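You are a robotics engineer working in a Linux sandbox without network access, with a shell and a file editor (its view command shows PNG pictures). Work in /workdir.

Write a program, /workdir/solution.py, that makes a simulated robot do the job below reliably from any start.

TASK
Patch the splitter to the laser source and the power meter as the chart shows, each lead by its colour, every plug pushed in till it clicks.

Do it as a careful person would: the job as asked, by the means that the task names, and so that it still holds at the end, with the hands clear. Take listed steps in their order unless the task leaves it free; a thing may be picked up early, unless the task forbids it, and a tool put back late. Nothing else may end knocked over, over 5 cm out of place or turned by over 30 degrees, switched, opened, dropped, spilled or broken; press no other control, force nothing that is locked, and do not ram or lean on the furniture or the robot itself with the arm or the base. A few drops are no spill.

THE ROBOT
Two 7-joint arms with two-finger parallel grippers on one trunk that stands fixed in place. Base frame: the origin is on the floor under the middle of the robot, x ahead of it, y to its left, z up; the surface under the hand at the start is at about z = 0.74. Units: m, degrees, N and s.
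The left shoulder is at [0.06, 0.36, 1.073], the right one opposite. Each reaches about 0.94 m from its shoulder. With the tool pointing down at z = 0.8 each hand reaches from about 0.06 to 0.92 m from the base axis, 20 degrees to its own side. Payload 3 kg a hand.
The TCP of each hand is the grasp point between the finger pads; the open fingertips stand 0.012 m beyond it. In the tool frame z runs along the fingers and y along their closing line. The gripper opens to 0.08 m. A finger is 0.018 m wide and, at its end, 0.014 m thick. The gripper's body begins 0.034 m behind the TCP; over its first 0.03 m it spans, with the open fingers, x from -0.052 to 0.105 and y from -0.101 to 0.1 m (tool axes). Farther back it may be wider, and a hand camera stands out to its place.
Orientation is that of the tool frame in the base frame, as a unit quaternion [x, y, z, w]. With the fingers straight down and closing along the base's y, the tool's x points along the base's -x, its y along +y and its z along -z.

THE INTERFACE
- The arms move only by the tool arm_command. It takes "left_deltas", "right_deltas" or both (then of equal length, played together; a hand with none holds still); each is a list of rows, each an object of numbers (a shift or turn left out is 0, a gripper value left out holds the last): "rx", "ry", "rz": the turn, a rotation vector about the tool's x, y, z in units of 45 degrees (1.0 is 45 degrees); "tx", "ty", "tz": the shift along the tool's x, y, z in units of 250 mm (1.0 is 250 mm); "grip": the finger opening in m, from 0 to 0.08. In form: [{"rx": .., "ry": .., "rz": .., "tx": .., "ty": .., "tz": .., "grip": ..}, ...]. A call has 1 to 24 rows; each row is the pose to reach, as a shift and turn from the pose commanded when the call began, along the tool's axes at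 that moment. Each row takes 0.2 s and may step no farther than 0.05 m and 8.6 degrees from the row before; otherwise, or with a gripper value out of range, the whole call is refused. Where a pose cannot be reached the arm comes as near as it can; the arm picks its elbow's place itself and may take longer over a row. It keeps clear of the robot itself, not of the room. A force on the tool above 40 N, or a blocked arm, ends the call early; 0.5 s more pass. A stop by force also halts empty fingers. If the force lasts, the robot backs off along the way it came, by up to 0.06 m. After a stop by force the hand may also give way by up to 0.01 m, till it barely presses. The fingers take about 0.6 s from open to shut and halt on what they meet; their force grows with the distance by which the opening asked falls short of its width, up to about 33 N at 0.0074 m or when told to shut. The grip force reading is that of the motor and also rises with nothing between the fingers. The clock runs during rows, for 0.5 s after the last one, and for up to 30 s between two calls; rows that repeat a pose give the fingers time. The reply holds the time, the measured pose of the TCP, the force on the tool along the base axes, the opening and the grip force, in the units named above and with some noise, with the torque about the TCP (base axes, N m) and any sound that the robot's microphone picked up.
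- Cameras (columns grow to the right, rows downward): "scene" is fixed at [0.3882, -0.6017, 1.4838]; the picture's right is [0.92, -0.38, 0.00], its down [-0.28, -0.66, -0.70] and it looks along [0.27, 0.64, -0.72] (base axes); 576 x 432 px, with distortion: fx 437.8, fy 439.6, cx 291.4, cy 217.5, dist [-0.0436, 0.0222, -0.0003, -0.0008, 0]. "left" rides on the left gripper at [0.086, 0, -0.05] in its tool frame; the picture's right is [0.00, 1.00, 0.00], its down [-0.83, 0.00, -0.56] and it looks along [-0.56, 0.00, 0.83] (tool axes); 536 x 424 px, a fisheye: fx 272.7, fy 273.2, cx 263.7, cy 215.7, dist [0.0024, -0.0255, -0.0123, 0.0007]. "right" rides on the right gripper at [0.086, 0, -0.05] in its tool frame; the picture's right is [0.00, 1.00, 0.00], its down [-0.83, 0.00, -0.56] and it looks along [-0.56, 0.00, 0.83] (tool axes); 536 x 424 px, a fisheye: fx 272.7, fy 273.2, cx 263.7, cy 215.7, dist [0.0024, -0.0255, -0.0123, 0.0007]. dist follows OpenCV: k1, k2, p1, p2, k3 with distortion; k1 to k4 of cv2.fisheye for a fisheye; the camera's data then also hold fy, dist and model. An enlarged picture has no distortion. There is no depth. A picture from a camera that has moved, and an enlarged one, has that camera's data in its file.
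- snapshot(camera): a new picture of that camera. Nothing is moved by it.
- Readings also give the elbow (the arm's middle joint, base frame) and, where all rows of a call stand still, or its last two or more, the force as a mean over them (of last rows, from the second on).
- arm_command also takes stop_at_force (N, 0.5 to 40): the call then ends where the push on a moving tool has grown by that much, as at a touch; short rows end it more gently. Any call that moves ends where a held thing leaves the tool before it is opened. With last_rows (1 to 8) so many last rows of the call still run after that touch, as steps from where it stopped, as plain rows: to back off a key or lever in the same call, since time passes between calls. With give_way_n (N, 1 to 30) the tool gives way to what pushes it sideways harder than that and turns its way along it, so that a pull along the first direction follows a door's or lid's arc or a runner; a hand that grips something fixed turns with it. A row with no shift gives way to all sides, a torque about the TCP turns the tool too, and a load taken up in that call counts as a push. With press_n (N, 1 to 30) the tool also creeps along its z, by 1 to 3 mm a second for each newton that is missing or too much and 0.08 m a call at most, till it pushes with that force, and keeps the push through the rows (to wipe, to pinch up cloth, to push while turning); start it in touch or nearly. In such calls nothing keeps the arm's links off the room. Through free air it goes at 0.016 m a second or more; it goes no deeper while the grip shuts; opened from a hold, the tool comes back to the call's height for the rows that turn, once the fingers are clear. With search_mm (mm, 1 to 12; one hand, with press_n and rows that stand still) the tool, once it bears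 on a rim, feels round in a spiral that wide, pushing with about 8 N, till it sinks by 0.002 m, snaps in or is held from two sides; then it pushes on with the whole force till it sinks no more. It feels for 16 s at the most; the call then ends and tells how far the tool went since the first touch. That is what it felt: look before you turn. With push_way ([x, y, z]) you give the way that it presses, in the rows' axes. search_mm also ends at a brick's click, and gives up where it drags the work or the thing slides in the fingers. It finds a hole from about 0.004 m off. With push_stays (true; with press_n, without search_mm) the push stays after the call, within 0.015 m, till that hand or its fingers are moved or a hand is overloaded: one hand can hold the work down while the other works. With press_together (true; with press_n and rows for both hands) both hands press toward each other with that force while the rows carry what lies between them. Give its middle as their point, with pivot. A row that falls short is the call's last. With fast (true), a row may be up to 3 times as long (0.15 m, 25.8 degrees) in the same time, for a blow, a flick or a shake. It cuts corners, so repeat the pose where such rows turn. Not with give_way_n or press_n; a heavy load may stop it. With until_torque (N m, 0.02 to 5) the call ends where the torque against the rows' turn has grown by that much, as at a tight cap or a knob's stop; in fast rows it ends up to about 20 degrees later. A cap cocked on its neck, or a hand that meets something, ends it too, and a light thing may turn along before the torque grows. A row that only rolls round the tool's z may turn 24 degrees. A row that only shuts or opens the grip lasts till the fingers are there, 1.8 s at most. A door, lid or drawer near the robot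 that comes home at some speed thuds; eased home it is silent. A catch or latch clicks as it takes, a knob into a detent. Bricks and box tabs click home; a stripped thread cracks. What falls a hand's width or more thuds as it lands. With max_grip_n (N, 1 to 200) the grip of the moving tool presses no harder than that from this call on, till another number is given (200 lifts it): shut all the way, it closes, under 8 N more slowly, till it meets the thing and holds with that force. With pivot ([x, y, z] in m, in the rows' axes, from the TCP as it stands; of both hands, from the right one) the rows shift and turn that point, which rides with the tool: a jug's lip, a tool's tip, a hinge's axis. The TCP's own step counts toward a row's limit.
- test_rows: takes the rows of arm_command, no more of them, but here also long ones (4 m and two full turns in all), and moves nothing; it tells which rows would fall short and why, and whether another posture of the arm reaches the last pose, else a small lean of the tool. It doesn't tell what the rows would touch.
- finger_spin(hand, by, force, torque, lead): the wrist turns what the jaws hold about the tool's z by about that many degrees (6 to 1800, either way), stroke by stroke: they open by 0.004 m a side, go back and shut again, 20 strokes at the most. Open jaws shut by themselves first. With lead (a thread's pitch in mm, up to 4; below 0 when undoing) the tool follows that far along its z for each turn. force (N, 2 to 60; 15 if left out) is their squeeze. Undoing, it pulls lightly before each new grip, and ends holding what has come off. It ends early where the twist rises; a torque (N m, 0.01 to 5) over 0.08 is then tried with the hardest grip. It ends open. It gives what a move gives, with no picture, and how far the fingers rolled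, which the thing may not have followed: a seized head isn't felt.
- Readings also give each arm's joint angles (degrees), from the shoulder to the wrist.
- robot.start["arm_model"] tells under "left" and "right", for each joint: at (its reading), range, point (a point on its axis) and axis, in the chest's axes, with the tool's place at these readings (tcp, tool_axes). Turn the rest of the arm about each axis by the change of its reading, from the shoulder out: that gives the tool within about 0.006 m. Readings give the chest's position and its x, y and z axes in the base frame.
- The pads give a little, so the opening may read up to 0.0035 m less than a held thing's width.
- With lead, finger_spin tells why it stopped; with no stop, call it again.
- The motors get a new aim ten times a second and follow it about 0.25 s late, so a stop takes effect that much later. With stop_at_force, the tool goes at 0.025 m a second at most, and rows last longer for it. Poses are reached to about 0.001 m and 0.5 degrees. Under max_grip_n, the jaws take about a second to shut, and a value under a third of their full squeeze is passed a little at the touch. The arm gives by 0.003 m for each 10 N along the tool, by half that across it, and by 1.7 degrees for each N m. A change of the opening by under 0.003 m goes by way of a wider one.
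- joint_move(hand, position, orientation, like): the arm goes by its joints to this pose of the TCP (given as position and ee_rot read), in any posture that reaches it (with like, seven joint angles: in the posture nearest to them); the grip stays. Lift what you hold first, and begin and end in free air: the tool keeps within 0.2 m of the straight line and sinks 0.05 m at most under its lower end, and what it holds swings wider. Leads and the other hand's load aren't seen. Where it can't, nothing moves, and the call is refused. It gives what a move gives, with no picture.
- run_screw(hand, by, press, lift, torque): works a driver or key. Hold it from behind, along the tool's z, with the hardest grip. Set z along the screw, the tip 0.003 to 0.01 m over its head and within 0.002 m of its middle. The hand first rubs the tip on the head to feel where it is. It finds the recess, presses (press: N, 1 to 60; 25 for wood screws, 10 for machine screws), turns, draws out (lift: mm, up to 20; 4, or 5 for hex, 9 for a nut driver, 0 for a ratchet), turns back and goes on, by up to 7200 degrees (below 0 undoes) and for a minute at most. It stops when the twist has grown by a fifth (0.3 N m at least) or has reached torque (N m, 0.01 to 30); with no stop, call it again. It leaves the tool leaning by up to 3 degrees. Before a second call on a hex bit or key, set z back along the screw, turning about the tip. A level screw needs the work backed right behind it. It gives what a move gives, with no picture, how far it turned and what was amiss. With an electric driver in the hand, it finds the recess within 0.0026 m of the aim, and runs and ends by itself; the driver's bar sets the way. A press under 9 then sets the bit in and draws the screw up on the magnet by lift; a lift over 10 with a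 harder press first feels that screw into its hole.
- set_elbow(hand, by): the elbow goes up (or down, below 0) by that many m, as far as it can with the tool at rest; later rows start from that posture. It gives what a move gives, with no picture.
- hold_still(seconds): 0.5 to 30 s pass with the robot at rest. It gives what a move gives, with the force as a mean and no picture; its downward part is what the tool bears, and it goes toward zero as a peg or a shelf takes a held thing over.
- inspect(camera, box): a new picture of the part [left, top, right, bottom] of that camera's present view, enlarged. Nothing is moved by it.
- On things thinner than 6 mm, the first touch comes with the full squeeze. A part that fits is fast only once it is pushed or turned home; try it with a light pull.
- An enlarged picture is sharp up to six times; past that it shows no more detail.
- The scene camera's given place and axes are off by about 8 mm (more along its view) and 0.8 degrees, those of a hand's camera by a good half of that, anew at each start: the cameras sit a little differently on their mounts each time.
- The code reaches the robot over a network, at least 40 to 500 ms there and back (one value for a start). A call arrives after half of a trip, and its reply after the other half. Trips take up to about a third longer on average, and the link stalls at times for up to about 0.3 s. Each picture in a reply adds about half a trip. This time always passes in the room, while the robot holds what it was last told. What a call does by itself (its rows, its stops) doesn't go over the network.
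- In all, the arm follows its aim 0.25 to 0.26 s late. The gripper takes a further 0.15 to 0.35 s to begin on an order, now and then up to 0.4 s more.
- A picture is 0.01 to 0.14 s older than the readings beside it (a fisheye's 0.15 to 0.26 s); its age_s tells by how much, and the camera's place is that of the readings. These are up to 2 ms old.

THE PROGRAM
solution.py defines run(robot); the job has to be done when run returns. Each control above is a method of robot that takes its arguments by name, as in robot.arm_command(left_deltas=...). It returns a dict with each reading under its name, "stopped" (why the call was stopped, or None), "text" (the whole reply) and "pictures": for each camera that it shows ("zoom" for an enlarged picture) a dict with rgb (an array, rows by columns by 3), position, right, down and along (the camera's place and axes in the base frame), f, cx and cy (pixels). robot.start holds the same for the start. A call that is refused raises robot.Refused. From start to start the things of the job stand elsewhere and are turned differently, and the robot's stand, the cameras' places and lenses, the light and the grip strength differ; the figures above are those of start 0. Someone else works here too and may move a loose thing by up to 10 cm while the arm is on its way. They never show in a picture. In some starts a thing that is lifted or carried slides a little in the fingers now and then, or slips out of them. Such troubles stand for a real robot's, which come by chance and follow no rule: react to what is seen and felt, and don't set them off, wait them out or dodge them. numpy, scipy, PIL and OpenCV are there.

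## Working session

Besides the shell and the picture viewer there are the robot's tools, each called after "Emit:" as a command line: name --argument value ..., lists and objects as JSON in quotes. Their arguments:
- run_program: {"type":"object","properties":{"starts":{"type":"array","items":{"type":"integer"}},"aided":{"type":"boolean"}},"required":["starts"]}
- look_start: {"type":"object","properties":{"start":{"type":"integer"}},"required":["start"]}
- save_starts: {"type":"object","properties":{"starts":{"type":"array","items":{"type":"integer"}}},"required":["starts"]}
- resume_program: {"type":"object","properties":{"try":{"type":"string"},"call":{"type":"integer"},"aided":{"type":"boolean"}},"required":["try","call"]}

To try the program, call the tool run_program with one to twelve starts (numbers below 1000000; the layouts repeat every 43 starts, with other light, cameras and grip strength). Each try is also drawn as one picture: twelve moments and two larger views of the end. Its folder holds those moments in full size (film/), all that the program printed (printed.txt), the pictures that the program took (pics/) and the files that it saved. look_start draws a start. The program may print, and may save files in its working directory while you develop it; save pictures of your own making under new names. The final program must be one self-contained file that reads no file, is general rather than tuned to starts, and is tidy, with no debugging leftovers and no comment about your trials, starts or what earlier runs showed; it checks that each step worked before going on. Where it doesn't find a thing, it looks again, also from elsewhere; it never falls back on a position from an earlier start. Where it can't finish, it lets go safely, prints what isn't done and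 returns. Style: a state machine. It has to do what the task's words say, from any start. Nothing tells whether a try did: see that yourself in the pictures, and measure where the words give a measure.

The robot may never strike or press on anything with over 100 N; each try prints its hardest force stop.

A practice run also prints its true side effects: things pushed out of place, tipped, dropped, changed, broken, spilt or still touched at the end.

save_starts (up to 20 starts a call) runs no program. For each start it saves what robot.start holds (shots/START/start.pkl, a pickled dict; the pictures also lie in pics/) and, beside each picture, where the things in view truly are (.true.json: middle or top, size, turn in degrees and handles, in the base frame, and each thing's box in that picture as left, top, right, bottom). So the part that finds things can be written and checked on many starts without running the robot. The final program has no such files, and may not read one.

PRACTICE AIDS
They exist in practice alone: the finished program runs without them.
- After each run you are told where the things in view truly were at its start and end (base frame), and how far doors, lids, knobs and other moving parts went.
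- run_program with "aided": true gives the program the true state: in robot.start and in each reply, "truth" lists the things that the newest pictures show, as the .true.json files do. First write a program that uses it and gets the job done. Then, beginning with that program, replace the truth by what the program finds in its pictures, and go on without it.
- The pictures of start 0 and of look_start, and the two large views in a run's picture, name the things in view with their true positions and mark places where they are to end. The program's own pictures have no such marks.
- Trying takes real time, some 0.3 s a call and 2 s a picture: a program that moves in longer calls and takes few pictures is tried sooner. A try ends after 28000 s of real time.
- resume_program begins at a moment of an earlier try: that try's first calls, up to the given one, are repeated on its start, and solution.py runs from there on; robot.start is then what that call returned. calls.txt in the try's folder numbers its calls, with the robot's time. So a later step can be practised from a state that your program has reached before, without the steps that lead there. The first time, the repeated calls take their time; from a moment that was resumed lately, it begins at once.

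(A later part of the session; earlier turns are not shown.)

```bash
cd /workdir && sed -n 1,330p src/h_job.py
```

```text
# --------------------------------------------------------------------------- the job

class State(Enum):
    FIND_BOXES = auto()
    CALIBRATE = auto()
    READ_CHART = auto()
    SURVEY = auto()
    CHOOSE = auto()
    LIFT = auto()
    SPREAD = auto()
    PICK = auto()
    LAY_DOWN = auto()
    CARRY = auto()
    ALIGN = auto()
    PUSH = auto()
    RELEASE = auto()
    CHECK = auto()
    RECOVER = auto()
    PARK = auto()
    DONE = auto()


@dataclass
class Task:
    """One plug on its way to one socket. If another hand must insert it, it is handed on via the bench."""
    plug: Plug
    box: Box
    label: str
    grip: Grip
    hand: str
    inserter: str
    misses: int = 0


class Job:
    """The state machine: each state is a method that gives the next state, or raises Trouble."""

    def __init__(self, robot):
        self.rig = Rig(robot)
        self.boxes = make_boxes()
        self.labels, self.chart = {}, {}
        self.views, self.plugs = [], []
        self.task = None
        self.held = None  # the plug between the fingers, and the tool's pose when it was there
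        self.colour = None  # the lead that is being worked on
        self.lifter = None  # the hand from which that lead hangs
        self.spread_out = set()
        self.tries, self.lifts, self.setbacks = Counter(), Counter(), Counter()
        self.tried_grips, self.tried_places = [], []
        self.vanished = []  # sightings that a closer look did not bear out
        self.stalls = 0
        self.unconfirmed = []

    def run(self):
        state = State.FIND_BOXES
        while state is not State.DONE:
            try:
                state = getattr(self, state.name.lower())()
            except (Trouble, self.rig.robot.Refused) as trouble:
                print(f"{state.name}: {trouble}")
                self.stalls += 1
                self.setbacks[self.colour] += 1
                state = State.RECOVER if state is not State.PARK and self.stalls < MOST_STALLS + 3 else State.DONE
        self.report()

    # ----------------------------------------------------------------------- helpers

    def bench(self, hand):
        return self.rig.arms[hand].camera.socket_z - SOCKET_HEIGHT

    def box_of(self, label):
        return next(box for box in self.boxes.values() if label in box.offsets)

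    def open_labels(self):
        return [label for box in self.boxes.values() for label in box.empty()]

    def rest_pose(self, hand):
        return np.array([0.6, 0.36 * SIDE[hand] - 0.04, 1.03]), tool_axes(0, 0)

    def raise_hands(self):
        """Bring the fingertips over the tops of the boxes."""
        low = {hand: [(arm.position - arm.axes[:, 2] * (0.88 - arm.position[2]), arm.axes)]
               for hand, arm in self.rig.arms.items() if arm.position[2] < 0.865}
        if low:
            self.rig.move(low, step=0.02)

    def locate_boxes(self, views):
        """Bring the boxes' poses up to date, each from the nearest view that shows it."""
        sockets = {id(view): find_sockets(view, view.camera.socket_z) for view in views}
        for box in self.boxes.values():
            for view in sorted(views, key=lambda view: np.linalg.norm(view.project(box.middle) - view.size / 2)):
                if box.locate(view, sockets[id(view)]):
                    break

    def measure_box(self, hand, box):
        """Refine a box's pose from close by; give the view, or None if no empty socket showed in it."""
        self.rig.move({hand: [self.rig.view_pose(hand, box.middle, 0.23, 32, 0, tool_axes(0, TILT))]})
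        view = self.rig.look(hand, box.front(0.05))
        fits = box.measure(view, view.camera.socket_z, (35 if len(box.offsets) == 1 else 18) * MM)
        box.adjust(fits)
        return view if fits else None

    def held_plug(self):
        plug, pose = self.held
        return plug.carried(pose, self.rig.arms[self.task.hand].pose())

    def measure_held(self):
        """Look at the plug between the fingers; it may have slid in them."""
        arm, guess = self.rig.arms[self.task.hand], self.held_plug()
        if arm.gap < 4 * MM:
            raise Trouble("the plug has left the fingers")
        span = guess.centre + lattice([-0.033, 0.032], [-0.012, 0.012], [-0.009, 0.009]) @ guess.axes().T
        for _ in range(2):
            plug = fit_held_plug(self.rig.look(arm.name, span), guess)
            if plug:
                self.held = plug, arm.pose()
                return plug
        raise Trouble(f"no {guess.colour} plug is seen between the fingers")

    def check_hold(self):
        """The plug must lie level enough, and deep enough in the fingers, to be pushed home."""
        plug, (position, axes) = self.measure_held(), self.rig.arms[self.task.hand].pose()
        tilt = np.degrees(np.arcsin(axes[:, 2] @ plug.axes()[:, 0]))
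        if not 14 < tilt < 29 or (position - plug.centre) @ plug.axes()[:, 2] > 13.5 * MM:
            raise Trouble(f"the {plug.colour} plug lies badly in the fingers")

    def pose_at_socket(self, back, left=0.0, up=0.0):
        """The tool's pose for the plug's tip to stand so far from the socket's mouth, pointing at it."""
        box, pose = self.task.box, self.rig.arms[self.task.hand].pose()
        tip = box.socket(self.task.label) + frame(box.yaw) @ [-back, left, up]
        return self.held_plug().tool_pose_for(pose, tip, box.yaw, 0.0)

    # ----------------------------------------------------------------------- getting ready

    def find_boxes(self):
        """Sweep along the back of the bench till all three fronts are found."""
        self.boxes, self.labels = make_boxes(), {}
        back = 0.04 * (self.stalls % 3)
        self.rig.move({hand: [(np.array([0.56 - back, y, 0.98 + back]), tool_axes(0, TILT))]
                       for hand, y in zip(HANDS, (0.14, -0.22))})
        z = BENCH_Z + SOCKET_HEIGHT
        for hand, y in (("left", 0.02), ("right", -0.24), ("left", 0.24), ("right", -0.08), ("right", -0.4)):
            missing = [box for box in self.boxes.values() if box.middle is None]
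            if missing:
                view = self.rig.look(hand, lattice([0.72, 0.84], [y - 0.2, y + 0.2], [z]))
                sockets = find_sockets(view, z)
                for box in missing:
                    box.locate(view, sockets)
        if any(box.middle is None for box in self.boxes.values()):
            raise Trouble("not all three instruments are seen")
        return State.CALIBRATE

    def calibrate(self):
        """Each hand looks at a row of sockets from six poses, which shows how its camera is mounted."""
        own = {"left": self.boxes["splitter"], "right": self.boxes["meter"]}
        views = {hand: [] for hand in HANDS}
        for distance, elevation, bearing, *lean in (
                (0.21, 45, 0, 0, 0, 0), (0.21, 38, -20, -40, 10, 0), (0.22, 38, 0, 0, 10, 22),
                (0.21, 38, 20, 40, 10, 0), (0.25, 26, 0, 0, 30, -22), (0.22, 28, 0, 0, 20, 0)):
            self.rig.move({hand: [self.rig.view_pose(hand, box.middle + [0, 0.03 * SIDE[hand], 0], distance,
                                                     elevation, bearing, tool_axes(*lean))]
                           for hand, box in own.items()})
            for hand, box in own.items():
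                views[hand].append(self.rig.look(hand, box.front(0.04)))
        for hand, box in own.items():
            if fit_mount(self.rig.arms[hand].camera, views[hand], box) > 0.35 * MM:
                raise Trouble(f"the {hand} camera's views of the {box.name} don't agree")
            self.labels.update({label: socket_label(views[hand][-1], box, label) for label in box.offsets})
        return State.READ_CHART

    def read_chart(self):
        """The left hand takes a close look at the source while the right one reads the chart."""
        source, y = self.boxes["source"], self.boxes["splitter"].middle[1] - 0.04
        back = 0.04 * (self.stalls % 3)
        self.rig.move({"left": [(np.array([0.68, source.middle[1], 0.9]), tool_axes(0, TILT))],
                       "right": [(np.array([0.58 - back, y - 0.08, 0.98]), tool_axes(0, 55))]})
        view = self.measure_box("left", source)
        if view is None:
            raise Trouble("the source's socket is not seen")
        self.labels.update({label: socket_label(view, source, label) for label in source.offsets})
        view = self.rig.look("right", lattice([WALL_X], [y - 0.27 - back, y + 0.27 + back], [0.85, 1.15]))
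        self.chart = all(self.labels.values()) and read_chart(view, self.labels)
        if not self.chart:
            raise Trouble("the chart can't be read")
        self.stalls = 0
        return State.SURVEY

    # ----------------------------------------------------------------------- one plug

    def survey(self):
        """Look the bench over from above; after a stall, from farther back or farther out."""
        if not self.open_labels():
            return State.CHECK
        back, out = ((0.0, 0.0), (0.1, 0.0), (0.0, 0.12), (-0.08, -0.04))[self.stalls % 4]
        self.raise_hands()
        middles = {hand: SIDE[hand] * (0.22 + out) - 0.04 for hand in HANDS}
        self.rig.travel({hand: (np.array([0.556 - back, y, 1.02]), tool_axes(0, 0)) for hand, y in middles.items()},
                        grip=dict.fromkeys(HANDS, 0.018))
        self.views = [
            self.rig.look(hand, lattice([0.43 - back, 0.83], y + way * np.array([-0.04, 0.27]), [BENCH_Z]))
            for hand, y in middles.items() for way in (-1, 1)]
        self.locate_boxes(self.views)
        plugs = [plug for view in self.views
                 for plug in find_plugs(view, view.camera.socket_z - SOCKET_HEIGHT + 6 * MM)
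                 if not self.is_plugged_in(plug)]
        self.plugs = distinct(plugs)
        return State.CHOOSE

    def is_plugged_in(self, plug):
        """Whether this sighting is of a plug in a socket, or of a blue part of a box."""
        raised = plug.view.at_height(plug.view.project(plug.at(NOSE_END)), plug.view.camera.socket_z + PLUG_TOP)
        for box in self.boxes.values():
            for label in box.offsets:
                ahead, left, _ = (raised - box.socket(label)) @ frame(box.yaw)
                length = 0.045 if box.plugged.get(label) == plug.colour else 0.015
                if abs(left) < 0.015 and -length < ahead < 0.015:
                    return True
        return any(box.encloses(plug.centre[None], 0) for box in self.boxes.values())

    def ends_of(self, colour):
        """The loose plugs of this lead that are seen most surely."""
        def doubt(plug):
            return sum(np.linalg.norm(plug.centre - old.centre) < 0.015 for old in self.vanished) * 0.2 - plug.score

        loose = sum(self.chart[label] == colour for label in self.open_labels())
        return sorted((plug for plug in self.plugs if plug.colour == colour), key=doubt)[:loose]

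    def is_begun(self, colour):
        return any(colour in box.plugged.values() for box in self.boxes.values())

    def socket_ys(self, colour):
        return [self.box_of(label).socket(label)[1] for label in self.chart if self.chart[label] == colour]

    def lead_cost(self, colour):
        """Finish a lead once begun, go from the middle of the bench outward, and put off what gives trouble."""
        ends = self.ends_of(colour)
        middle = np.mean([self.socket_ys(other) for other in LEAD_HUES])
        cost = 4 * abs(middle_of(ends)[1] - middle) if ends else 1.5
        return cost - 4 * self.is_begun(colour) - 2 * (self.lifts[colour] > 0) + 0.7 * self.setbacks[colour]

    def order_cost(self, plug, label):
        """Of a lead's two ends, begin with the one that is nearer its socket, and don't cross them."""
        y, goal = plug.centre[1], self.box_of(label).socket(label)[1]
        cost = 0.8 * self.tries[label] + 7 * ramp(plug.score, 0.7, 0.5) + 6 * abs(goal - y)
        for other in self.ends_of(plug.colour):
            cost += 4 * ((y - other.centre[1]) * (goal - np.mean(self.socket_ys(plug.colour))) < 0)
        return cost

    def choose(self):
        """Take the next lead. It is lifted and spread out till it lies well; then take a plug, a socket and a hand."""
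        labels = [label for label in self.open_labels() if self.tries[label] < TRIES_PER_SOCKET]
        if not labels:
            return State.CHECK
        self.colour = colour = min((self.chart[label] for label in labels), key=self.lead_cost)
        ends = self.ends_of(colour)
        if not ends:
            raise Trouble(f"no loose {colour} plug is seen")
        options = [(plug, label, self.grips_for(plug, label, BENCH_Z))
                   for plug in ends for label in labels if self.chart[label] == colour]
        options = [option for option in options if option[2]]
        if not self.is_begun(colour) and self.lifts[colour] < LIFTS_PER_LEAD:
            easy = {id(plug) for plug, _, grips in options if grips[0].cost < 2.5 + 0.4 * self.lifts[colour]}
            if colour not in self.spread_out or len(easy) < 2 or not lie_side_by_side(ends):
                return State.LIFT
        for plug, label, grips in sorted(options, key=lambda option: option[2][0].cost + self.order_cost(*option[:2])):
            box = self.box_of(label)
            near_first = sorted(HANDS, key=lambda hand: -SIDE[hand] * (box.socket(label) + plug.centre)[1])
            inserters = [hand for hand in near_first if self.reaches_socket(hand, box, label)]
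            ways = [(hand, self.reachable_grip(hand, grips)) for hand in near_first if inserters]
            ways = [(grip.cost + 3 * (hand not in inserters) + 0.3 * count, hand, grip)
                    for count, (hand, grip) in enumerate(ways) if grip]
            if ways:
                _, hand, grip = min(ways, key=lambda way: way[0])
                self.task = Task(plug, box, label, grip, hand, hand if hand in inserters else inserters[0])
                return State.PICK
        raise Trouble(f"no {colour} plug is seen where a hand can take it")

    def lift(self):
        """Pinch the lead half way along and raise it slowly till it hangs clear of all the others."""
        rig, colour, ends = self.rig, self.colour, self.ends_of(self.colour)
        self.lifts[colour] += 1
        self.spread_out.discard(colour)
        centre = (loop_end(ends) + middle_of(ends)) / 2
        hand, idle = HANDS if centre[1] + np.mean(self.socket_ys(colour)) > -0.04 else HANDS[::-1]
        arm, bench = rig.arms[hand], self.bench(hand)
        rig.move({hand: [rig.view_pose(hand, centre, 0.3, 72, 0, tool_axes(0, -10))], idle: [self.rest_pose(idle)]})
        view = rig.look(hand, centre + lattice([-0.15, 0.15], [-0.13, 0.13], [0]))
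        ends = [plug for plug in find_plugs(view, bench + PLUG_HEIGHT)
                if plug.colour == colour and not self.is_plugged_in(plug)][:2]
        grips = [grip for plug in ends
                 for grip in plan_grips(plug, places_on_loop(plug), self.boxes.values(), bench, 0, self.tried_grips)]
        grip = self.reachable_grip(hand, sorted(grips, key=lambda grip: grip.cost + 0.02 * abs(grip.yaw + 90 * SIDE[hand])))
        if grip is None:
            raise Trouble(f"the {colour} lead can't be taken by its loop")
        self.grasp(hand, grip)
        self.lifter = hand
        x, y, z = arm.measured_position
        rig.shift(hand, 0.01 * UP)
        rig.go(hand, (np.array([min(x, 0.48), y, z + 0.29]), arm.measured_axes), step=0.01, stop_at_force=4)
        if arm.gap < 0.5 * MM:
            raise Trouble(f"the {colour} lead has left the fingers")
        return State.SPREAD

    def spread(self):
        """Let the hanging plugs down on a bare place and draw the loop back from them, so that they point ahead."""
        rig, hand, colour = self.rig, self.lifter, self.colour
        waiting_x = np.mean([box.middle[0] for box in self.boxes.values()]) - WAITING_DISTANCE
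        forward = [] if any(box.plugged for box in self.boxes.values()) else [0.03, 0.06, 0.09]
        xs = waiting_x + np.array([0.0, -0.02, *forward])
        axes = tool_axes(-90 * SIDE[hand], 0)
        for place in places_to_spread(colour, self.views, xs, np.mean(self.socket_ys(colour)), self.tried_places)[:60:6]:
            bend = np.array([place[0] - LOOP_LENGTH, place[1], self.bench(hand) + fingertip_drop(axes)])
            arc = [(bend + [x, 0, z], axes) for x, z in ((0.255, 0.285), (0.185, 0.225), (0.075, 0.13), (0, 0.005))]
            if rig.reaches(hand, arc):
                break
        else:
            raise Trouble("no place to spread the lead is in reach")
        self.tried_places.append(place)
        rig.go(hand, *arc, gentle=True)
        self.spread_out.add(colour)
        self.drop_loop()
        return State.SURVEY

    def drop_loop(self):
        hand, self.lifter = self.lifter, None
        position, axes = self.rig.arms[hand].pose()
        self.rig.set_fingers(hand, 0.018)
        self.rig.move({hand: [(position + 0.04 * UP, axes), (position + [0.14, 0, 0.14], axes)]})
```

```bash
cd /workdir && sed -n 330,600p src/h_job.py
```

```text
        self.rig.move({hand: [(position + 0.04 * UP, axes), (position + [0.14, 0, 0.14], axes)]})

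    def grips_for(self, plug, label, bench):
        boxes = self.boxes.values()
        foremost = foremost_hold(self.box_of(label), label, boxes)
        return plan_grips(plug, places_to_hold(plug), boxes, bench, foremost, self.tried_grips)

    def reaches_socket(self, hand, box, label):
        return self.rig.reaches(hand, [pushing_pose(box, label, along) for along in (-0.08, -0.03, 0.01)])

    def reachable_grip(self, hand, grips):
        tested = []
        for grip in grips:
            low, high = yaw_range(hand, grip.point)
            if low < grip.yaw < high and len(tested) < 4 and all(abs(grip.yaw - yaw) > 15 for yaw in tested):
                tested.append(grip.yaw)
                if self.rig.reaches(hand, [grip.pose(BENCH_Z, back) for back in (0.12, -0.005)]):
                    return grip
        return None

    def pick(self):
        """Look at the plug from close by, go down round it till the fingertips touch, and shut them."""
        task, rig = self.task, self.rig
        hand, arm, bench = task.hand, rig.arms[task.hand], self.bench(task.hand)
        self.tries[task.label] += 1
        idle = next(other for other in HANDS if other != hand)
        eye = rig.view_pose(hand, task.plug.centre, 0.21, 90 - TILT, task.grip.yaw, tool_axes(task.grip.yaw, -10))
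        rig.move({hand: [eye], idle: [self.rest_pose(idle)]})
        for reach in (0.07, 0.18):
            task.plug = plug = self.sight_plug(reach)
            grips = self.grips_for(plug, task.label, bench)
            if grips and grips[0].cost < 5:
                break
        task.grip = grip = self.reachable_grip(hand, grips)
        if grip is None:
            raise Trouble(f"the {plug.colour} plug can't be taken where it lies")
        self.grasp(hand, grip)
        yaw = plug.yaw + wrap(2 * (grip.yaw - plug.yaw)) / 2
        centre = arm.measured_position - heading(yaw)[0] * ((arm.measured_position - plug.centre) @ plug.axes()[:, 0])
        centre[2] = bench + PLUG_TOP
        self.held = Plug(plug.colour, centre, yaw), arm.pose()
        if grip.along < BOOT_END:
            return State.LAY_DOWN
        rig.go(hand, (arm.measured_position + 3 * MM * UP - heading(yaw)[0] * cover_ahead(plug, grip.along),
                      arm.measured_axes), step=0.01)
        square = 7.4 * MM < arm.gap < 9.4 * MM
        if not square:
            self.spread_out.discard(plug.colour)
        return State.CARRY if grip.fit_to_insert and square and hand == task.inserter else State.LAY_DOWN

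    def sight_plug(self, reach):
        """Find the chosen plug again in a view that reaches so far back along its cable."""
        task = self.task
        span = lattice([-reach, 0.05], [-0.75 * reach, 0.75 * reach], [0])
        view = self.rig.look(task.hand, task.plug.centre + span @ task.plug.axes().T)
        plugs = [plug for plug in find_plugs(view, self.bench(task.hand) + PLUG_HEIGHT)
                 if plug.colour == task.plug.colour and not self.is_plugged_in(plug)
                 and np.linalg.norm(plug.centre - task.plug.centre) < 0.025]
        if not plugs:
            self.vanished.append(task.plug)
            raise Trouble(f"the {task.plug.colour} plug is no longer where it was")
        return max(plugs, key=lambda plug: plug.score)

    def grasp(self, hand, grip):
        rig, bench = self.rig, self.bench(hand)
        self.tried_grips.append(grip)
        rig.move({hand: [grip.pose(bench, 0.115)]}, step=0.02, grip={hand: grip.opening})
        rig.go(hand, grip.pose(bench, 0.016), step=0.01, stop_at_force=8)
        rig.touch_down(hand, grip.pose(bench))
        rig.set_fingers(hand, 0.0)
        if rig.arms[hand].gap < (0.5 * MM if grip.along < BOOT_END else 3 * MM):
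            raise Trouble(f"the fingers missed the {self.colour} lead")

    def lay_down(self):
        """Put the plug where it can be taken well; a lead held by its cable is drawn away from the boxes."""
        task, rig = self.task, self.rig
        hand, arm, bench = task.hand, rig.arms[task.hand], self.bench(task.hand)
        if task.grip.along < BOOT_END:
            away = -heading(task.plug.yaw)[0] - [1.0, 0.0, 0.0]
            away *= 0.08 / max(np.linalg.norm(away), 1.0)
            rig.shift(hand, away + 2 * MM * UP, step=0.01, stop_at_force=6)
        else:
            plug, (position, axes) = self.held_plug(), arm.pose()
            grip_yaw = np.degrees(np.arctan2(-axes[0, 1], axes[1, 1]))
            turn = np.clip(np.clip(wrap(plug.yaw), -15, 15) - wrap(plug.yaw), *(yaw_range(hand, position) * 0.9 - grip_yaw))
            anchors = [box.socket(label) for box in self.boxes.values()
                       for label, colour in box.plugged.items() if colour == plug.colour]
            goal_y = plug.centre[1] if hand == task.inserter else 0.02 * SIDE[task.inserter]
            places = free_places(plug, self.views, self.boxes.values(), anchors[0] if anchors else None, goal_y)
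            for place in places[:200:10]:
                grip = replace(task.grip, yaw=grip_yaw + turn, point=place + heading(plug.yaw + turn)[0] * task.grip.along)
                if rig.reaches(hand, [grip.pose(bench)]) and rig.reaches(task.inserter, [grip.pose(bench)]):
                    break
            else:
                raise Trouble("no place to lay the plug is in reach")
            low, low_axes = grip.pose(bench)
            high = bench + 0.1
            rig.go(hand, (np.array([*position[:2], high]), axes), (np.array([*low[:2], high]), low_axes), step=0.02)
            rig.go(hand, (low + 0.018 * UP, low_axes), step=0.01, stop_at_force=8)
            rig.touch_down(hand, (low, low_axes))
        self.let_go()
        return State.SURVEY

    def let_go(self):
        for hand, arm in self.rig.arms.items():
            if arm.gap < 0.013:
                self.rig.set_fingers(hand, 0.018)
        self.held = None
        self.raise_hands()

    def carry(self):
        """Bring the plug in front of its socket, high enough to see the row of sockets under it."""
        task, rig = self.task, self.rig
        arm = rig.arms[task.hand]
        goal = self.pose_at_socket(0.06, up=0.052)
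        rig.go(task.hand, (np.array([*arm.measured_position[:2], goal[0][2]]), arm.measured_axes), step=0.015)
        self.check_hold()
        goal = self.pose_at_socket(0.06, up=0.052)
        start = arm.measured_position
        line = start + np.linspace(0, 1, 12)[:, None] * (goal[0] - start)
        bow = 0.0
        while any(box.encloses(line - [bow, 0, 0] - 0.015 * UP, 0.035) for box in self.boxes.values()):
            bow += 0.01
        turned = [(start - [bow, 0, 0], arm.measured_axes), (goal[0] - [bow, 0, 0], goal[1])] if bow else []
        rig.go(task.hand, *turned, goal, step=0.02)
        for margin, left in ((0.05, 0.0), (0.15, 0.03), (0.15, -0.03)):
            if left:
                rig.go(task.hand, self.pose_at_socket(0.07, left, 0.06), step=0.02)
            view = rig.look(task.hand, task.box.front(margin))
            if task.box.locate(view, find_sockets(view, view.camera.socket_z)):
                return State.ALIGN
        raise Trouble(f"the {task.box.name} is not seen where it was")

    def sight_socket(self):
        """Measure the socket from close by, past the plug's cable on one side or the other."""
        task, box = self.task, self.task.box
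        for left in (0.02, -0.02, 0.0):
            self.rig.go(task.hand, self.pose_at_socket(0.018, left * SIDE[task.hand], 0.036), step=0.015)
            span = box.socket(task.label) + lattice([0], [-0.035, 0.035], [-0.015, 0.015]) @ frame(box.yaw).T
            view = self.rig.look(task.hand, span)
            socket = box.measure(view, view.camera.socket_z, 17 * MM).get(task.label)
            if socket:
                if len(box.empty()) == 1 or abs(socket.yaw - box.yaw) > 2:
                    box.yaw = socket.yaw
                box.middle = box.middle + socket.centre - box.socket(task.label)
                return
        raise Trouble(f"socket {task.label} is not seen")

    def align(self):
        """Close in on the socket's mouth, correcting by sight after every step."""
        task, box = self.task, self.task.box
        self.sight_socket()
        self.check_hold()
        aim = np.array([0.0, 0.3 * MM])
        self.rig.go(task.hand, self.pose_at_socket(0.012, *aim), step=0.01, stop_at_force=6)
        for count in range(7):
            miss = (self.measure_held().at(TIP) - box.socket(task.label)) @ frame(box.yaw)
            if miss[0] > -6.5 * MM and np.abs(miss[1:] - aim).max() < (0.5 + 0.1 * count) * MM:
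                return State.PUSH
            self.rig.go(task.hand, self.pose_at_socket(max(5 - count, 3) * MM, *aim), step=0.004)
        raise Trouble(f"the plug can't be lined up with socket {task.label}")

    def depth(self):
        box = self.task.box
        return (self.held_plug().at(TIP) - box.socket(self.task.label)) @ heading(box.yaw)[0]

    def push(self):
        """Feel the nose into the mouth, then push on in short steps till the latch clicks."""
        task, rig = self.task, self.rig
        arm, ahead, clicks = rig.arms[task.hand], heading(task.box.yaw)[0], rig.clicks
        rig.shift(task.hand, ahead * (6 * MM - self.depth()), step=0.001, stop_at_force=5)
        while (rig.clicks == clicks and 2.5 * MM < self.depth() < 0.02 and -arm.force @ ahead < 11
               and arm.gap > 4 * MM):
            rig.shift(task.hand, ahead * 2 * MM)
        if rig.clicks == clicks and arm.gap > 4 * MM:
            rig.feel_in(task.hand, ahead)
        if rig.clicks > clicks:
            return State.RELEASE
        depth = self.depth()
        print(f"PUSH: no click at socket {task.label}, {depth / MM:.0f} mm past its mouth")
        rig.shift(task.hand, -ahead * (depth + 0.018), step=0.004, stop_at_force=15)
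        task.misses += 1
        if task.misses > 1:
            raise Trouble(f"the plug doesn't go into socket {task.label}")
        return State.CARRY

    def release(self):
        """Let go, and see that the plug stays home."""
        task, box = self.task, self.task.box
        self.let_go()
        box.plugged[task.label] = task.plug.colour
        self.stalls = 0
        self.confirm(task.hand, box, [task.label])
        return State.SURVEY

    def confirm(self, hand, box, labels):
        """Look at plugged sockets, again from the sides if need be; give those that are not seen right."""
        for bearing in (0, 20, -20):
            target = np.mean([box.socket(label) for label in labels], axis=0)
            self.rig.move({hand: [self.rig.view_pose(hand, target, 0.22, 42, box.yaw + bearing, tool_axes(box.yaw, 5))]})
            span = [box.socket(label) + lattice([-0.035, 0.01], [-0.035, 0.035], [0]) for label in labels]
            view = self.rig.look(hand, np.vstack(span))
            labels = [label for label in labels if not is_seated(view, box, label, box.plugged[label])]
            if not labels:
                break
        else:
            sockets = find_sockets(view, view.camera.socket_z)
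            for label in replace(box, plugged={}).match(sockets, 12 * MM):
                if label in labels:
                    print(f"socket {label} is empty again")
                    del box.plugged[label]
        return [label for label in labels if label in box.plugged]

    # ----------------------------------------------------------------------- ending

    def check(self):
        """Go over every plugged socket once more."""
        self.raise_hands()
        before, self.unconfirmed = len(self.open_labels()), []
        for box in self.boxes.values():
            hand, idle = HANDS if box.middle[1] > -0.04 else HANDS[::-1]
            if box.plugged:
                self.rig.move({idle: [self.rest_pose(idle)]})
                self.unconfirmed += self.confirm(hand, box, list(box.plugged))
        return State.SURVEY if len(self.open_labels()) > before else State.PARK

    def recover(self):
        """Put down what is held, get clear, and begin again from a look at the bench."""
        if self.lifter:
            arm = self.rig.arms[self.lifter]
            x, y, z = arm.position
            low = self.bench(arm.name) + 0.025
            self.rig.move({arm.name: [(np.array([max(x - 0.7 * (z - low), 0.32), y, low]), arm.axes)]}, step=0.02)
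            self.drop_loop()
        elif self.held and self.rig.arms[self.task.hand].gap > 3 * MM and self.stalls < MOST_STALLS:
            return State.LAY_DOWN
        self.let_go()
        if self.stalls >= MOST_STALLS:
            return State.PARK
        return State.SURVEY if self.chart else State.FIND_BOXES

    def park(self):
        self.raise_hands()
        self.rig.move({hand: [self.rest_pose(hand)] for hand in HANDS})
        return State.DONE

    def report(self):
        if self.open_labels():
            print("Not done: no plug in socket", ", ".join(self.open_labels()))
        if self.unconfirmed:
            print("Clicked, but not seen to be home: socket", ", ".join(self.unconfirmed))
        if not self.open_labels() and not self.unconfirmed:
            print("All five leads are patched; every plug clicked and is seen to be home.")


def run(robot):
    Job(robot).run()
```

```bash
cd /workdir && cat src/d_plugs.py src/e_chart.py; cat dev.py off.py ed.py resume.py
```

```text
# --------------------------------------------------------------------------- plugs on the bench

@dataclass
class Plug:
    """A plug's pose, the view in which it was seen and how surely."""
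    colour: str
    centre: np.ndarray
    yaw: float
    pitch: float = 0.0
    view: View = None
    score: float = 0.0

    def axes(self):
        return frame(self.yaw, self.pitch)

    def at(self, along):
        return self.centre + self.axes()[:, 0] * along

    def carried(self, before, after):
        """The plug's pose once the tool that holds it has gone from one pose to another."""
        turn = after[1] @ before[1].T
        x, y, z = turn @ self.axes()[:, 0]
        return replace(self, centre=after[0] + turn @ (self.centre - before[0]),
                       yaw=np.degrees(np.arctan2(y, x)), pitch=np.degrees(np.arcsin(z)))

    def tool_pose_for(self, pose, tip, yaw, pitch):
        """Where the tool, now at this pose, has to go for the plug's tip and axes to be as given."""
        turn = frame(yaw, pitch) @ self.axes().T
        return tip + turn @ (pose[0] - self.at(TIP)), turn @ pose[1]


def plug_likeness(view, centres, yaws, colours):
    """How much a plug of each colour is seen at each pose: (colour, centre, yaw)."""
    turns = np.array([frame(yaw).T for yaw in yaws])

    def share(name, along, across):
        spots = lattice(along, across, [0]) * MM @ turns
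        return view.sample(view.paint[name], centres[:, None, None] + spots).mean(-1)

    front = share("front", [7.5, 12, 17, 22, 27], [-3, 0, 3])
    spill = (share("front", [3, 32], [-3, 0, 3]) + share("front", [9, 17, 26], [-7, 7])) / 2
    scores = []
    for colour in colours:
        body = (share(colour, [-6, -1, 3.5], [-3, 0, 3])
                + share(colour, [-11, -16, -21, -26], [-1.2, 1.2])) / 2
        beside = share(colour, [-12, -19, -26], [-6.5, 6.5])
        scores.append(np.minimum(front, 1.3 * body) * 0.6 + body * 0.4 - 0.35 * spill - 0.2 * beside)
    return np.array(scores)


def best_pose(scores, centres, yaws, margin):
    """The mean of the poses that score within the margin of the best one."""
    weights = np.maximum(scores - scores.max() + margin, 0)
    return weights.sum(1) @ centres / weights.sum(), weights.sum(0) @ yaws / weights.sum()


def find_plugs(view, z):
    """The plugs that lie with their axes at the height z."""
    count, labels, stats, _ = cv2.connectedComponentsWithStats((view.paint["front"] > 0.6).astype(np.uint8))
    yaws, colours = np.arange(-180.0, 180.0, 10.0), list(LEAD_HUES)
    lead = (TIP + GRIP_END) / 2
    plugs = []
    for label in range(1, count):
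        points = view.at_height(np.argwhere(labels == label)[:, ::-1], z)
        middle = points.mean(0)
        area = stats[label, cv2.CC_STAT_AREA] / (view.pixels_per_m(middle) * MM) ** 2
        if not 40 < area < 1500 or np.linalg.norm(middle - view.position) > 0.6:
            continue
        fronts = np.unique(np.round(points / (2.5 * MM)), axis=0) * 2.5 * MM * [1, 1, 0] + UP * z
        scores = np.concatenate(
            [plug_likeness(view, fronts - heading(yaw)[0] * lead, [yaw], colours) for yaw in yaws], 2)
        while scores.max() > 0.3:
            colour, spot, turn = np.unravel_index(scores.argmax(), scores.shape)
            centre = fronts[spot] - heading(yaws[turn])[0] * lead
            plug = refine_plug(view, Plug(colours[colour], centre, yaws[turn]))
            local = np.abs((fronts - plug.at(lead)) @ frame(plug.yaw))
            scores[:, (local[:, 0] < 16 * MM) & (local[:, 1] < 7 * MM)] = 0
            scores[:, spot] = 0
            plugs.append(plug)
    return distinct([plug for plug in plugs if plug.score > 0.45])


def refine_plug(view, plug):
    for reach, turn in ((3 * MM, 9.0), (1.5 * MM, 4.0)):
        steps = np.linspace(-1, 1, 7)
        centres = plug.centre + lattice(steps * reach, steps * reach, [0])
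        yaws = plug.yaw + steps * turn
        scores = plug_likeness(view, centres, yaws, [plug.colour])[0]
        centre, yaw = best_pose(scores, centres, yaws, 0.04)
        plug = Plug(plug.colour, centre, wrap(yaw), 0.0, view, scores.max())
    return plug


def distinct(plugs):
    """Keep the best of the sightings that show the same plug."""
    kept = []
    for plug in sorted(plugs, key=lambda plug: -plug.score):
        apart = [np.abs((plug.at(NOSE_END) - other.at(NOSE_END)) @ frame(other.yaw)) for other in kept]
        if all(along > 15 * MM or across > 7 * MM for along, across, _ in apart):
            kept.append(plug)
    return kept


def middle_of(ends):
    return np.mean([plug.centre for plug in ends], axis=0)


def lie_side_by_side(ends):
    """Whether both plugs of a lead point toward the boxes, with room for a finger between them."""
    return (len(ends) == 2 and all(abs(plug.yaw) < 45 for plug in ends)
            and abs(ends[0].centre[1] - ends[1].centre[1]) > 0.03)


def loop_end(ends):
    """Where the far end of a free lead's loop is to be expected."""
    return np.mean([plug.at(-LOOP_LENGTH) for plug in ends], axis=0)


def trace_cable(plug, length):
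    """Follow the cable back from the boot, also under others: a point every 10 mm, and the yaw toward the plug."""
    view, bends, steps = plug.view, np.linspace(-30, 30, 15), np.arange(2, 11, 2)[:, None] * MM
    own = cv2.GaussianBlur(view.paint[plug.colour], (0, 0), view.pixels_per_m(plug.centre) * MM)
    paths = [(0.0, [(plug.at(BOOT_END) - UP * 4 * MM, plug.yaw, 1.0)])]
    for _ in range(round(length / (10 * MM))):
        longer = []
        for score, path in paths:
            point, yaw, _ = path[-1]
            runs = point - np.array([heading(yaw + bend)[0] for bend in bends])[:, None] * steps
            shares = view.sample(own, runs).mean(1)
            gains = shares + 0.25 * np.minimum(clutter(view, runs, (plug.colour,)), 1).mean(1) - (bends / 70) ** 2
            longer += [(score + gain, path + [(run[-1], yaw + bend, share)])
                       for gain, run, bend, share in zip(gains, runs, bends, shares)]
        paths = sorted(longer, key=lambda entry: -entry[0])[:25]
    path = paths[0][1]
    while path[-1][2] < 0.35:
        path.pop()
    return [(point, yaw) for point, yaw, _ in path[1:]]


def clutter(view, points, ignore=()):
    """How surely a cable or plug is seen at each point; the colours to ignore don't count."""
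    return sum(view.sample(image, points) for name, image in view.paint.items() if name not in ignore)


def is_seated(view, box, label, colour):
    """Whether a plug of this colour is seen in the socket, with its whole nose inside."""
    shifts = lattice(np.arange(-14, 14.1), np.arange(-10, 10.1), [0]) * MM

    def share(image, back, left, up):
        points = shifts[:, None] + lattice(back, left, up) * MM
        return view.sample(image, box.socket(label) + points @ frame(box.yaw).T).mean(1)

    top = [PLUG_TOP / MM]
    flange = share(view.blue, [0], [-9, 9], [-4.5, 0, 4.5]) - share(view.blue, [0], [-15, 15], [0])
    flange -= share(view.blue, [1], [-9, 9], [-10, 11])
    grip = share(view.paint["front"], [-4, -7, -10], [-2, 2], top)
    body = share(view.paint[colour], [-15.5, -19, -23], [-2, 2], top)
    return np.min([flange / 0.7, grip, body], axis=0).max() > 0.6


# --------------------------------------------------------------------------- the plug in the hand

def boot_radius(along):
    return np.interp(along, [BOOT_END, BODY_END], BOOT_RADII)


def front_glow(view):
    """The brightness of the blue parts, 1 at the brightest: that is the plug's front, sheen or not."""
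    rgb = cv2.GaussianBlur(view.rgb, (0, 0), 1.5)
    glow = rgb[..., 1] * np.minimum(view.paint["front"] + view.paint["blue"], 1.0)
    return glow / max(np.percentile(glow, 99.7), 40.0)


def held_likeness(view, glow, plug, shifts, pitches):
    """How well the plug's top and boot show with it shifted along its axes: (shift, pitch)."""
    turns = np.array([frame(plug.yaw, plug.pitch + pitch).T for pitch in pitches])
    centres = (plug.centre + shifts @ plug.axes().T)[:, None, None]

    def share(image, along, across, up):
        return view.sample(image, centres + lattice(along, across, up) * MM @ turns).mean(-1)

    top, own = [PLUG_TOP / MM], view.paint[plug.colour]
    front = share(glow, [7.5, 11, 15, 22, 26.5], [-3, 0, 3], top)
    spill = share(glow, [0, 3.5, 31, 35], [-2, 2], top)
    boot = share(own, [-18, -21, -24, -27], [-1.8, 1.8], [0])
    beside = share(own, [-27.5], [-2.9, 2.9], [0])
    return 0.7 * (front - 0.7 * spill) + 0.3 * (boot - 0.5 * beside)


def held_outline():
    """The edges that show between and behind the fingers.

    Each has a point whose colour lies on its inner side, its own points, a tangent and a normal.
    """
    x, y, z = np.eye(3)
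    across = np.linspace(-2.5, 2.5, 9) * MM
    nose, grip = (x * along * MM + z * PLUG_TOP for along in (23.5, 11.0))
    entries = [(nose, lattice([TIP - 0.5 * MM], across, [PLUG_TOP]), y, x),
               (grip, lattice([GRIP_END], across, [PLUG_TOP]), y, -x)]
    for way in (-1, 1):
        side = lattice(np.linspace(8, 25, 7) * MM, [way * 4.2 * MM], [PLUG_TOP - 0.4 * MM])
        boot = np.array([[s, way * boot_radius(s), 0] for s in np.linspace(-27.5, -21, 7) * MM])
        entries += [(grip, side, x, way * y),
                    (boot[3] * [1, 0.7, 0], boot, (boot[-1] - boot[0]) / (6.5 * MM), way * y)]
    return entries


def fit_held_plug(view, guess):
    """Measure the plug between the fingers, near the guessed pose; None if it isn't seen there."""
    plug, glow = guess, front_glow(view)
    for shifts, pitches in (
            (lattice([0], np.arange(-3, 3.1), np.arange(-6, 6.1, 0.5)), np.arange(-20, 20.1, 2.0)),
            (lattice([0], np.linspace(-1, 1, 5), np.linspace(-1, 1, 9)), np.linspace(-3, 3, 7))):
        scores = held_likeness(view, glow, plug, shifts * MM, pitches)
        shift, pitch = best_pose(scores, shifts * MM, pitches, 0.02)
        plug = replace(plug, centre=plug.centre + plug.axes() @ shift, pitch=plug.pitch + pitch,
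                       view=view, score=scores.max())
    if plug.score < 0.45:
        return None
    rgb = cv2.GaussianBlur(view.rgb, (0, 0), 1.0)
    outline = [(-np.linalg.norm(rgb - view.sample(rgb, plug.centre + plug.axes() @ inner), axis=-1), *edge)
               for inner, *edge in held_outline()]

    def posed(values):
        return replace(plug, centre=plug.centre + plug.axes() @ values[:3], yaw=plug.yaw + values[3],
                       pitch=plug.pitch + values[4])

    def edges_of(values):
        trial = posed(values)
        axes = trial.axes().T
        return [(image, trial.centre + points @ axes, np.tile(tangent @ axes, (len(points), 1)),
                 np.tile(outward @ axes, (len(points), 1)))
                for image, points, tangent, outward in outline]

    spread = np.array([0.3 * MM, 2 * MM, 2 * MM, 1.5, 3.0])
    values, shares = fit_edges(view, edges_of, np.zeros(5), spread, (9, 4), 5, 7)
    return posed(values) if min(shares[:2]) > 0.5 else None


# --------------------------------------------------------------------------- the chart

def last_word(view, corner, right, down):
    """The last word written in a rectangle, as (even-sized pattern, aspect); None if there is none."""
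    size = np.round(np.linalg.norm([down, right], axis=1) / np.linalg.norm(down) * 60).astype(int)
    shares = lattice(*(np.linspace(0, 1, count) for count in size))
    grey = view.sample(view.rgb, corner + shares @ [down, right]).mean(-1).reshape(size)
    ink = np.abs(grey - np.median(grey))
    ink /= max(np.percentile(ink, 97), 20.0)
    _, labels, stats, _ = cv2.connectedComponentsWithStats((ink > 0.55).astype(np.uint8))
    letters = sorted((x, x + w, y, y + h) for x, y, w, h, _ in stats[1:]
                     if 18 < h < 54 and w > 4 and x > 0 and x + w < size[1])
    if not letters:
        return None
    word = [letters.pop()]
    while letters and word[-1][0] - letters[-1][1] < 0.3 * (word[0][3] - word[0][2]):
        word.append(letters.pop())
    (left, _, top, _), (_, end, _, bottom) = np.min(word, axis=0), np.max(word, axis=0)
    pattern = cv2.resize(np.minimum(ink[top:bottom, left:end], 1), (24, 24), interpolation=cv2.INTER_AREA)
    pattern = cv2.GaussianBlur(pattern, (0, 0), 1.0).ravel()
    pattern -= pattern.mean()
    return pattern / np.linalg.norm(pattern), (end - left) / (bottom - top)


def socket_label(view, box, label):
    """The word printed over a socket."""
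    ahead, left = heading(box.yaw)
    half = (7 + 5.5 * len(label)) * MM
    corner = box.socket(label) + 2.5 * MM * ahead + half * left + 30 * MM * UP
    return last_word(view, corner, -2 * half * left, -21 * MM * UP)


def chart_rows(view):
    """For each coloured bar on the wall, the last words of the labels at its two ends."""
    rows = {}
    for colour in LEAD_HUES:
        count, labels = cv2.connectedComponents((view.paint[colour] > 0.5).astype(np.uint8))
        for label in range(1, count):
            rays = view.rays(np.argwhere(labels == label)[:, ::-1])
            if len(rays) < 100:
                continue
            points = view.position + rays * (WALL_X - view.position[0]) / rays[:, :1]
            middle = points.mean(0)
            _, spreads, directions = np.linalg.svd(points - middle, full_matrices=False)
            bar = directions[0] * -np.sign(directions[0, 1]) * np.ptp(points @ directions[0])
            if spreads[0] < 8 * spreads[1] or abs(directions[0, 2]) > 0.2:
                continue
            down = np.cross([1.0, 0.0, 0.0], bar) * 0.144
            words = [last_word(view, middle + start * bar - 0.85 * down, 0.86 * bar, down)
                     for start in (-1.375, 0.515)]
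            if all(words):
                rows[colour] = words
    return rows


def read_chart(view, labels):
    """The colour that the chart asks for at each socket, by matching its words to the labels."""
    rows = chart_rows(view)
    colours = [colour for colour in rows for _ in range(2)]
    words = [word for pair in rows.values() for word in pair]
    if len(words) != len(labels):
        return None
    likeness = np.array([[word[0] @ label[0] - 0.4 * abs(np.log(word[1] / label[1]))
                          for label in labels.values()] for word in words])
    _, chosen = linear_sum_assignment(-likeness)
    if likeness[np.arange(len(words)), chosen].min() < 0.45:
        return None
    return {list(labels)[index]: colour for index, colour in zip(chosen, colours)}


# ---- development wrapper (not part of the final file)
import pickle as _pk, time as _tm, traceback as _tb
class _Log:
    def __init__(s,robot):
        s._r=robot; s.Refused=robot.Refused; s.log=[]; s.n=0; s.start=robot.start; s.log.append(('start',{},s.pack(robot.start))); s.truth=robot.start.get('truth'); s.t=0; s.notes=[]
    def pack(s,r):
        r2=dict(r); r2['pictures']={}
        for c,p in r.get('pictures',{}).items():
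            q=dict(p); q['rgb']=cv2.imencode('.png',np.ascontiguousarray(p['rgb']))[1].tobytes(); r2['pictures'][c]=q
        return r2
    def __getattr__(s,name):
        f=getattr(s._r,name)
        def call(**k):
            r=f(**k); s.log.append((name,k,s.pack(r))); s.t=r.get('time_s',s.t)
            if r.get('truth'): s.truth=r['truth']
            return r
        return call
def _note(kind,**k): _L.notes.append(dict(kind=kind,call=len(_L.log)-1,t=_L.t,**k))
def _pl(p): return dict(colour=p.colour,centre=p.centre,yaw=float(p.yaw),pitch=float(p.pitch),score=float(p.score))
def _wrap(name,after):
    f=getattr(Job,name)
    def g(s,*a,**k):
        if name.upper() in State.__members__:
            _note('state',name=name,boxes={n:(b.middle,b.yaw,dict(b.plugged)) for n,b in s.boxes.items()},cams={h:(a.camera.error,a.camera.socket_z) for h,a in s.rig.arms.items()})
            if len(_L.log)>_LIMIT: print('limit'); return State.DONE
        try: r=f(s,*a,**k)
        except Trouble as e: _note('trouble',name=name,text=str(e)); raise
        if after: after(s,r)
        return r
    setattr(Job,name,g)
def _task(s,r):
    t=s.task
    if t: _note('task',plug=_pl(t.plug),label=t.label,hand=t.hand,inserter=t.inserter,grip=t.grip,gap=s.rig.arms[t.hand].gap,next=r.name) if t.grip is None else _note('task',plug=_pl(t.plug),label=t.label,hand=t.hand,inserter=t.inserter,grip=dict(vars(t.grip)),gap=s.rig.arms[t.hand].gap,next=r.name)
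def _held(s,p):
    t=s.task; a=s.rig.arms[t.hand]; F=a.measured_axes@tool_axes(0,TILT).T
    _note('held',plug=_pl(p),rel=(p.centre-a.measured_position)@F,miss=(p.at(TIP)-t.box.socket(t.label))@frame(t.box.yaw),dyaw=p.yaw-t.box.yaw,tilt=np.degrees(np.arccos(-a.measured_axes[2,2])))
def _grasp(s,r):
    g=s.tried_grips[-1]; _note('grasp',colour=s.colour,grip=dict(vars(g)),gaps={h:a.gap for h,a in s.rig.arms.items()})
_A={'grasp':_grasp,'spread':lambda s,r:_note('spread',place=s.tried_places[-1]),'pick':_task,'measure_held':_held,'survey':lambda s,r:_note('plugs',plugs=[_pl(p) for p in s.plugs]),
    'push':lambda s,r:_note('push',next=r.name,label=s.task.label,depth=s.depth(),force=s.rig.arms[s.task.hand].force),'confirm':lambda s,r:_note('confirm',left=r)}
for _n in {x.name.lower() for x in State if x.name!='DONE'}|set(_A): _wrap(_n,_A.get(_n))
_run=run; _LIMIT=1100
def run(robot):
    global _L
    _L=_Log(robot); t=_tm.time(); c=_tm.process_time()
    try: _run(_L)
    except BaseException: print(_tb.format_exc()[-700:])
    finally:
        _pk.dump((_L.log,_L.notes),open('log.pkl','wb')); print(f'began {_tm.strftime("%H:%M:%S",_tm.gmtime(t))} real {_tm.time()-t:.0f} cpu {_tm.process_time()-c:.0f} calls {len(_L.log)-1}')
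import glob, pickle, time, types, sys
for _f in sorted(glob.glob('/workdir/src/*.py')): exec(compile(open(_f).read(),_f,'exec'))
from mont import mont
np.set_printoptions(suppress=True,linewidth=200)
def load(run):
    L,N=pickle.load(open(f'/workdir/runs/{run}/log.pkl','rb'))
    return L,N
def pic(p):
    q=dict(p); q['rgb']=cv2.imdecode(np.frombuffer(p['rgb'],np.uint8),1); return q
def cams(L): return {h:Camera(pic(L[0][2]['pictures'][h])) for h in HANDS}
def views(L,C=None):
    C=C or cams(L); out=[]
    for i,(n,k,r) in enumerate(L):
        if n=='inspect':
            v=View(pic(r['pictures']['zoom']),C[k['camera']]); v.hand=k['camera']; v.call=i; v.truth=r.get('truth'); out.append(v)
    return out
def bgr(v): return np.clip(v.rgb if hasattr(v,'rgb') else v,0,255).astype(np.uint8)[...,::-1].copy()
def state_at(run,call):
    L,N=load(run); C=cams(L); s=[n for n in N if n['kind']=='state' and n['call']<=call][-1]; B=make_boxes()
    for n,(m,y,p) in s['boxes'].items(): b=B[n]; b.middle,b.yaw,b.plugged=m,y,dict(p)
    for h,(e,z) in s['cams'].items(): C[h].error,C[h].socket_z=e,z
    return L,N,C,B
def view(L,C,i):
    n,k,r=L[i]; v=View(pic(r['pictures']['zoom']),C[k['camera']]); v.hand=k['camera']; v.call=i; v.truth=r.get('truth'); return v
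def looks(L,a,b): return [i for i in range(a,min(b+1,len(L))) if L[i][0]=='inspect']
def sub(f,a,b):
    f='/workdir/src/'+f if not f.startswith('/') else f
    s=open(f).read(); assert s.count(a)==1,(f,a,s.count(a)); open(f,'w').write(s.replace(a,b))
def between(f,a,b,new):
    f='/workdir/src/'+f
    s=open(f).read(); i=s.index(a); j=s.index(b,i) if b else len(s); open(f,'w').write(s[:i]+new+s[j:])


def _resume(robot,run,call):
    import types
    L,N=_pk.load(open(f'/workdir/runs/{run}/log.pkl','rb'))
    st=dict(L[0][2]); st['pictures']={c:{**p,'rgb':cv2.imdecode(np.frombuffer(p['rgb'],np.uint8),1)} for c,p in st['pictures'].items()}
    robot.start=st; job=Job(robot); rig=job.rig
    r=[x[2] for x in L[:call+1] if 'left_position' in x[2]][-1]; rig.take(r); rig.clicks=0
    for a in rig.arms.values(): a.position,a.axes=a.pose()
    N=[n for n in N if n['call']<=call]; s=[n for n in N if n['kind']=='state'][-1]
    for n,(m,y,p) in s['boxes'].items(): b=job.boxes[n]; b.middle,b.yaw,b.plugged=m,y,dict(p)
    for h,(e,z) in s['cams'].items(): rig.arms[h].camera.error,rig.arms[h].camera.socket_z=e,z
    job.chart={'4':'red','D':'red','2':'orange','B':'orange','OUT':'yellow','IN':'yellow','3':'green','C':'green','1':'blue','A':'blue'}
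    P=lambda d:Plug(d['colour'],d['centre'],d['yaw'],d['pitch'])
    if s['name'] in('carry','align','push'):
        t=[n for n in N if n['kind']=='task'][-1]; job.task=Task(P(t['plug']),job.box_of(t['label']),t['label'],Grip(**t['grip']),t['hand'],t['inserter'])
        h=[n for n in N if n['kind']=='held'][-1]; r=[x[2] for x in L[:h['call']+1] if 'left_position' in x[2]][-1]
        job.held=P(h['plug']),(np.array(r[t['hand']+'_position']),Rotation.from_quat(r[t['hand']+'_ee_rot']).as_matrix())
    return job,State[s['name'].upper()]
```

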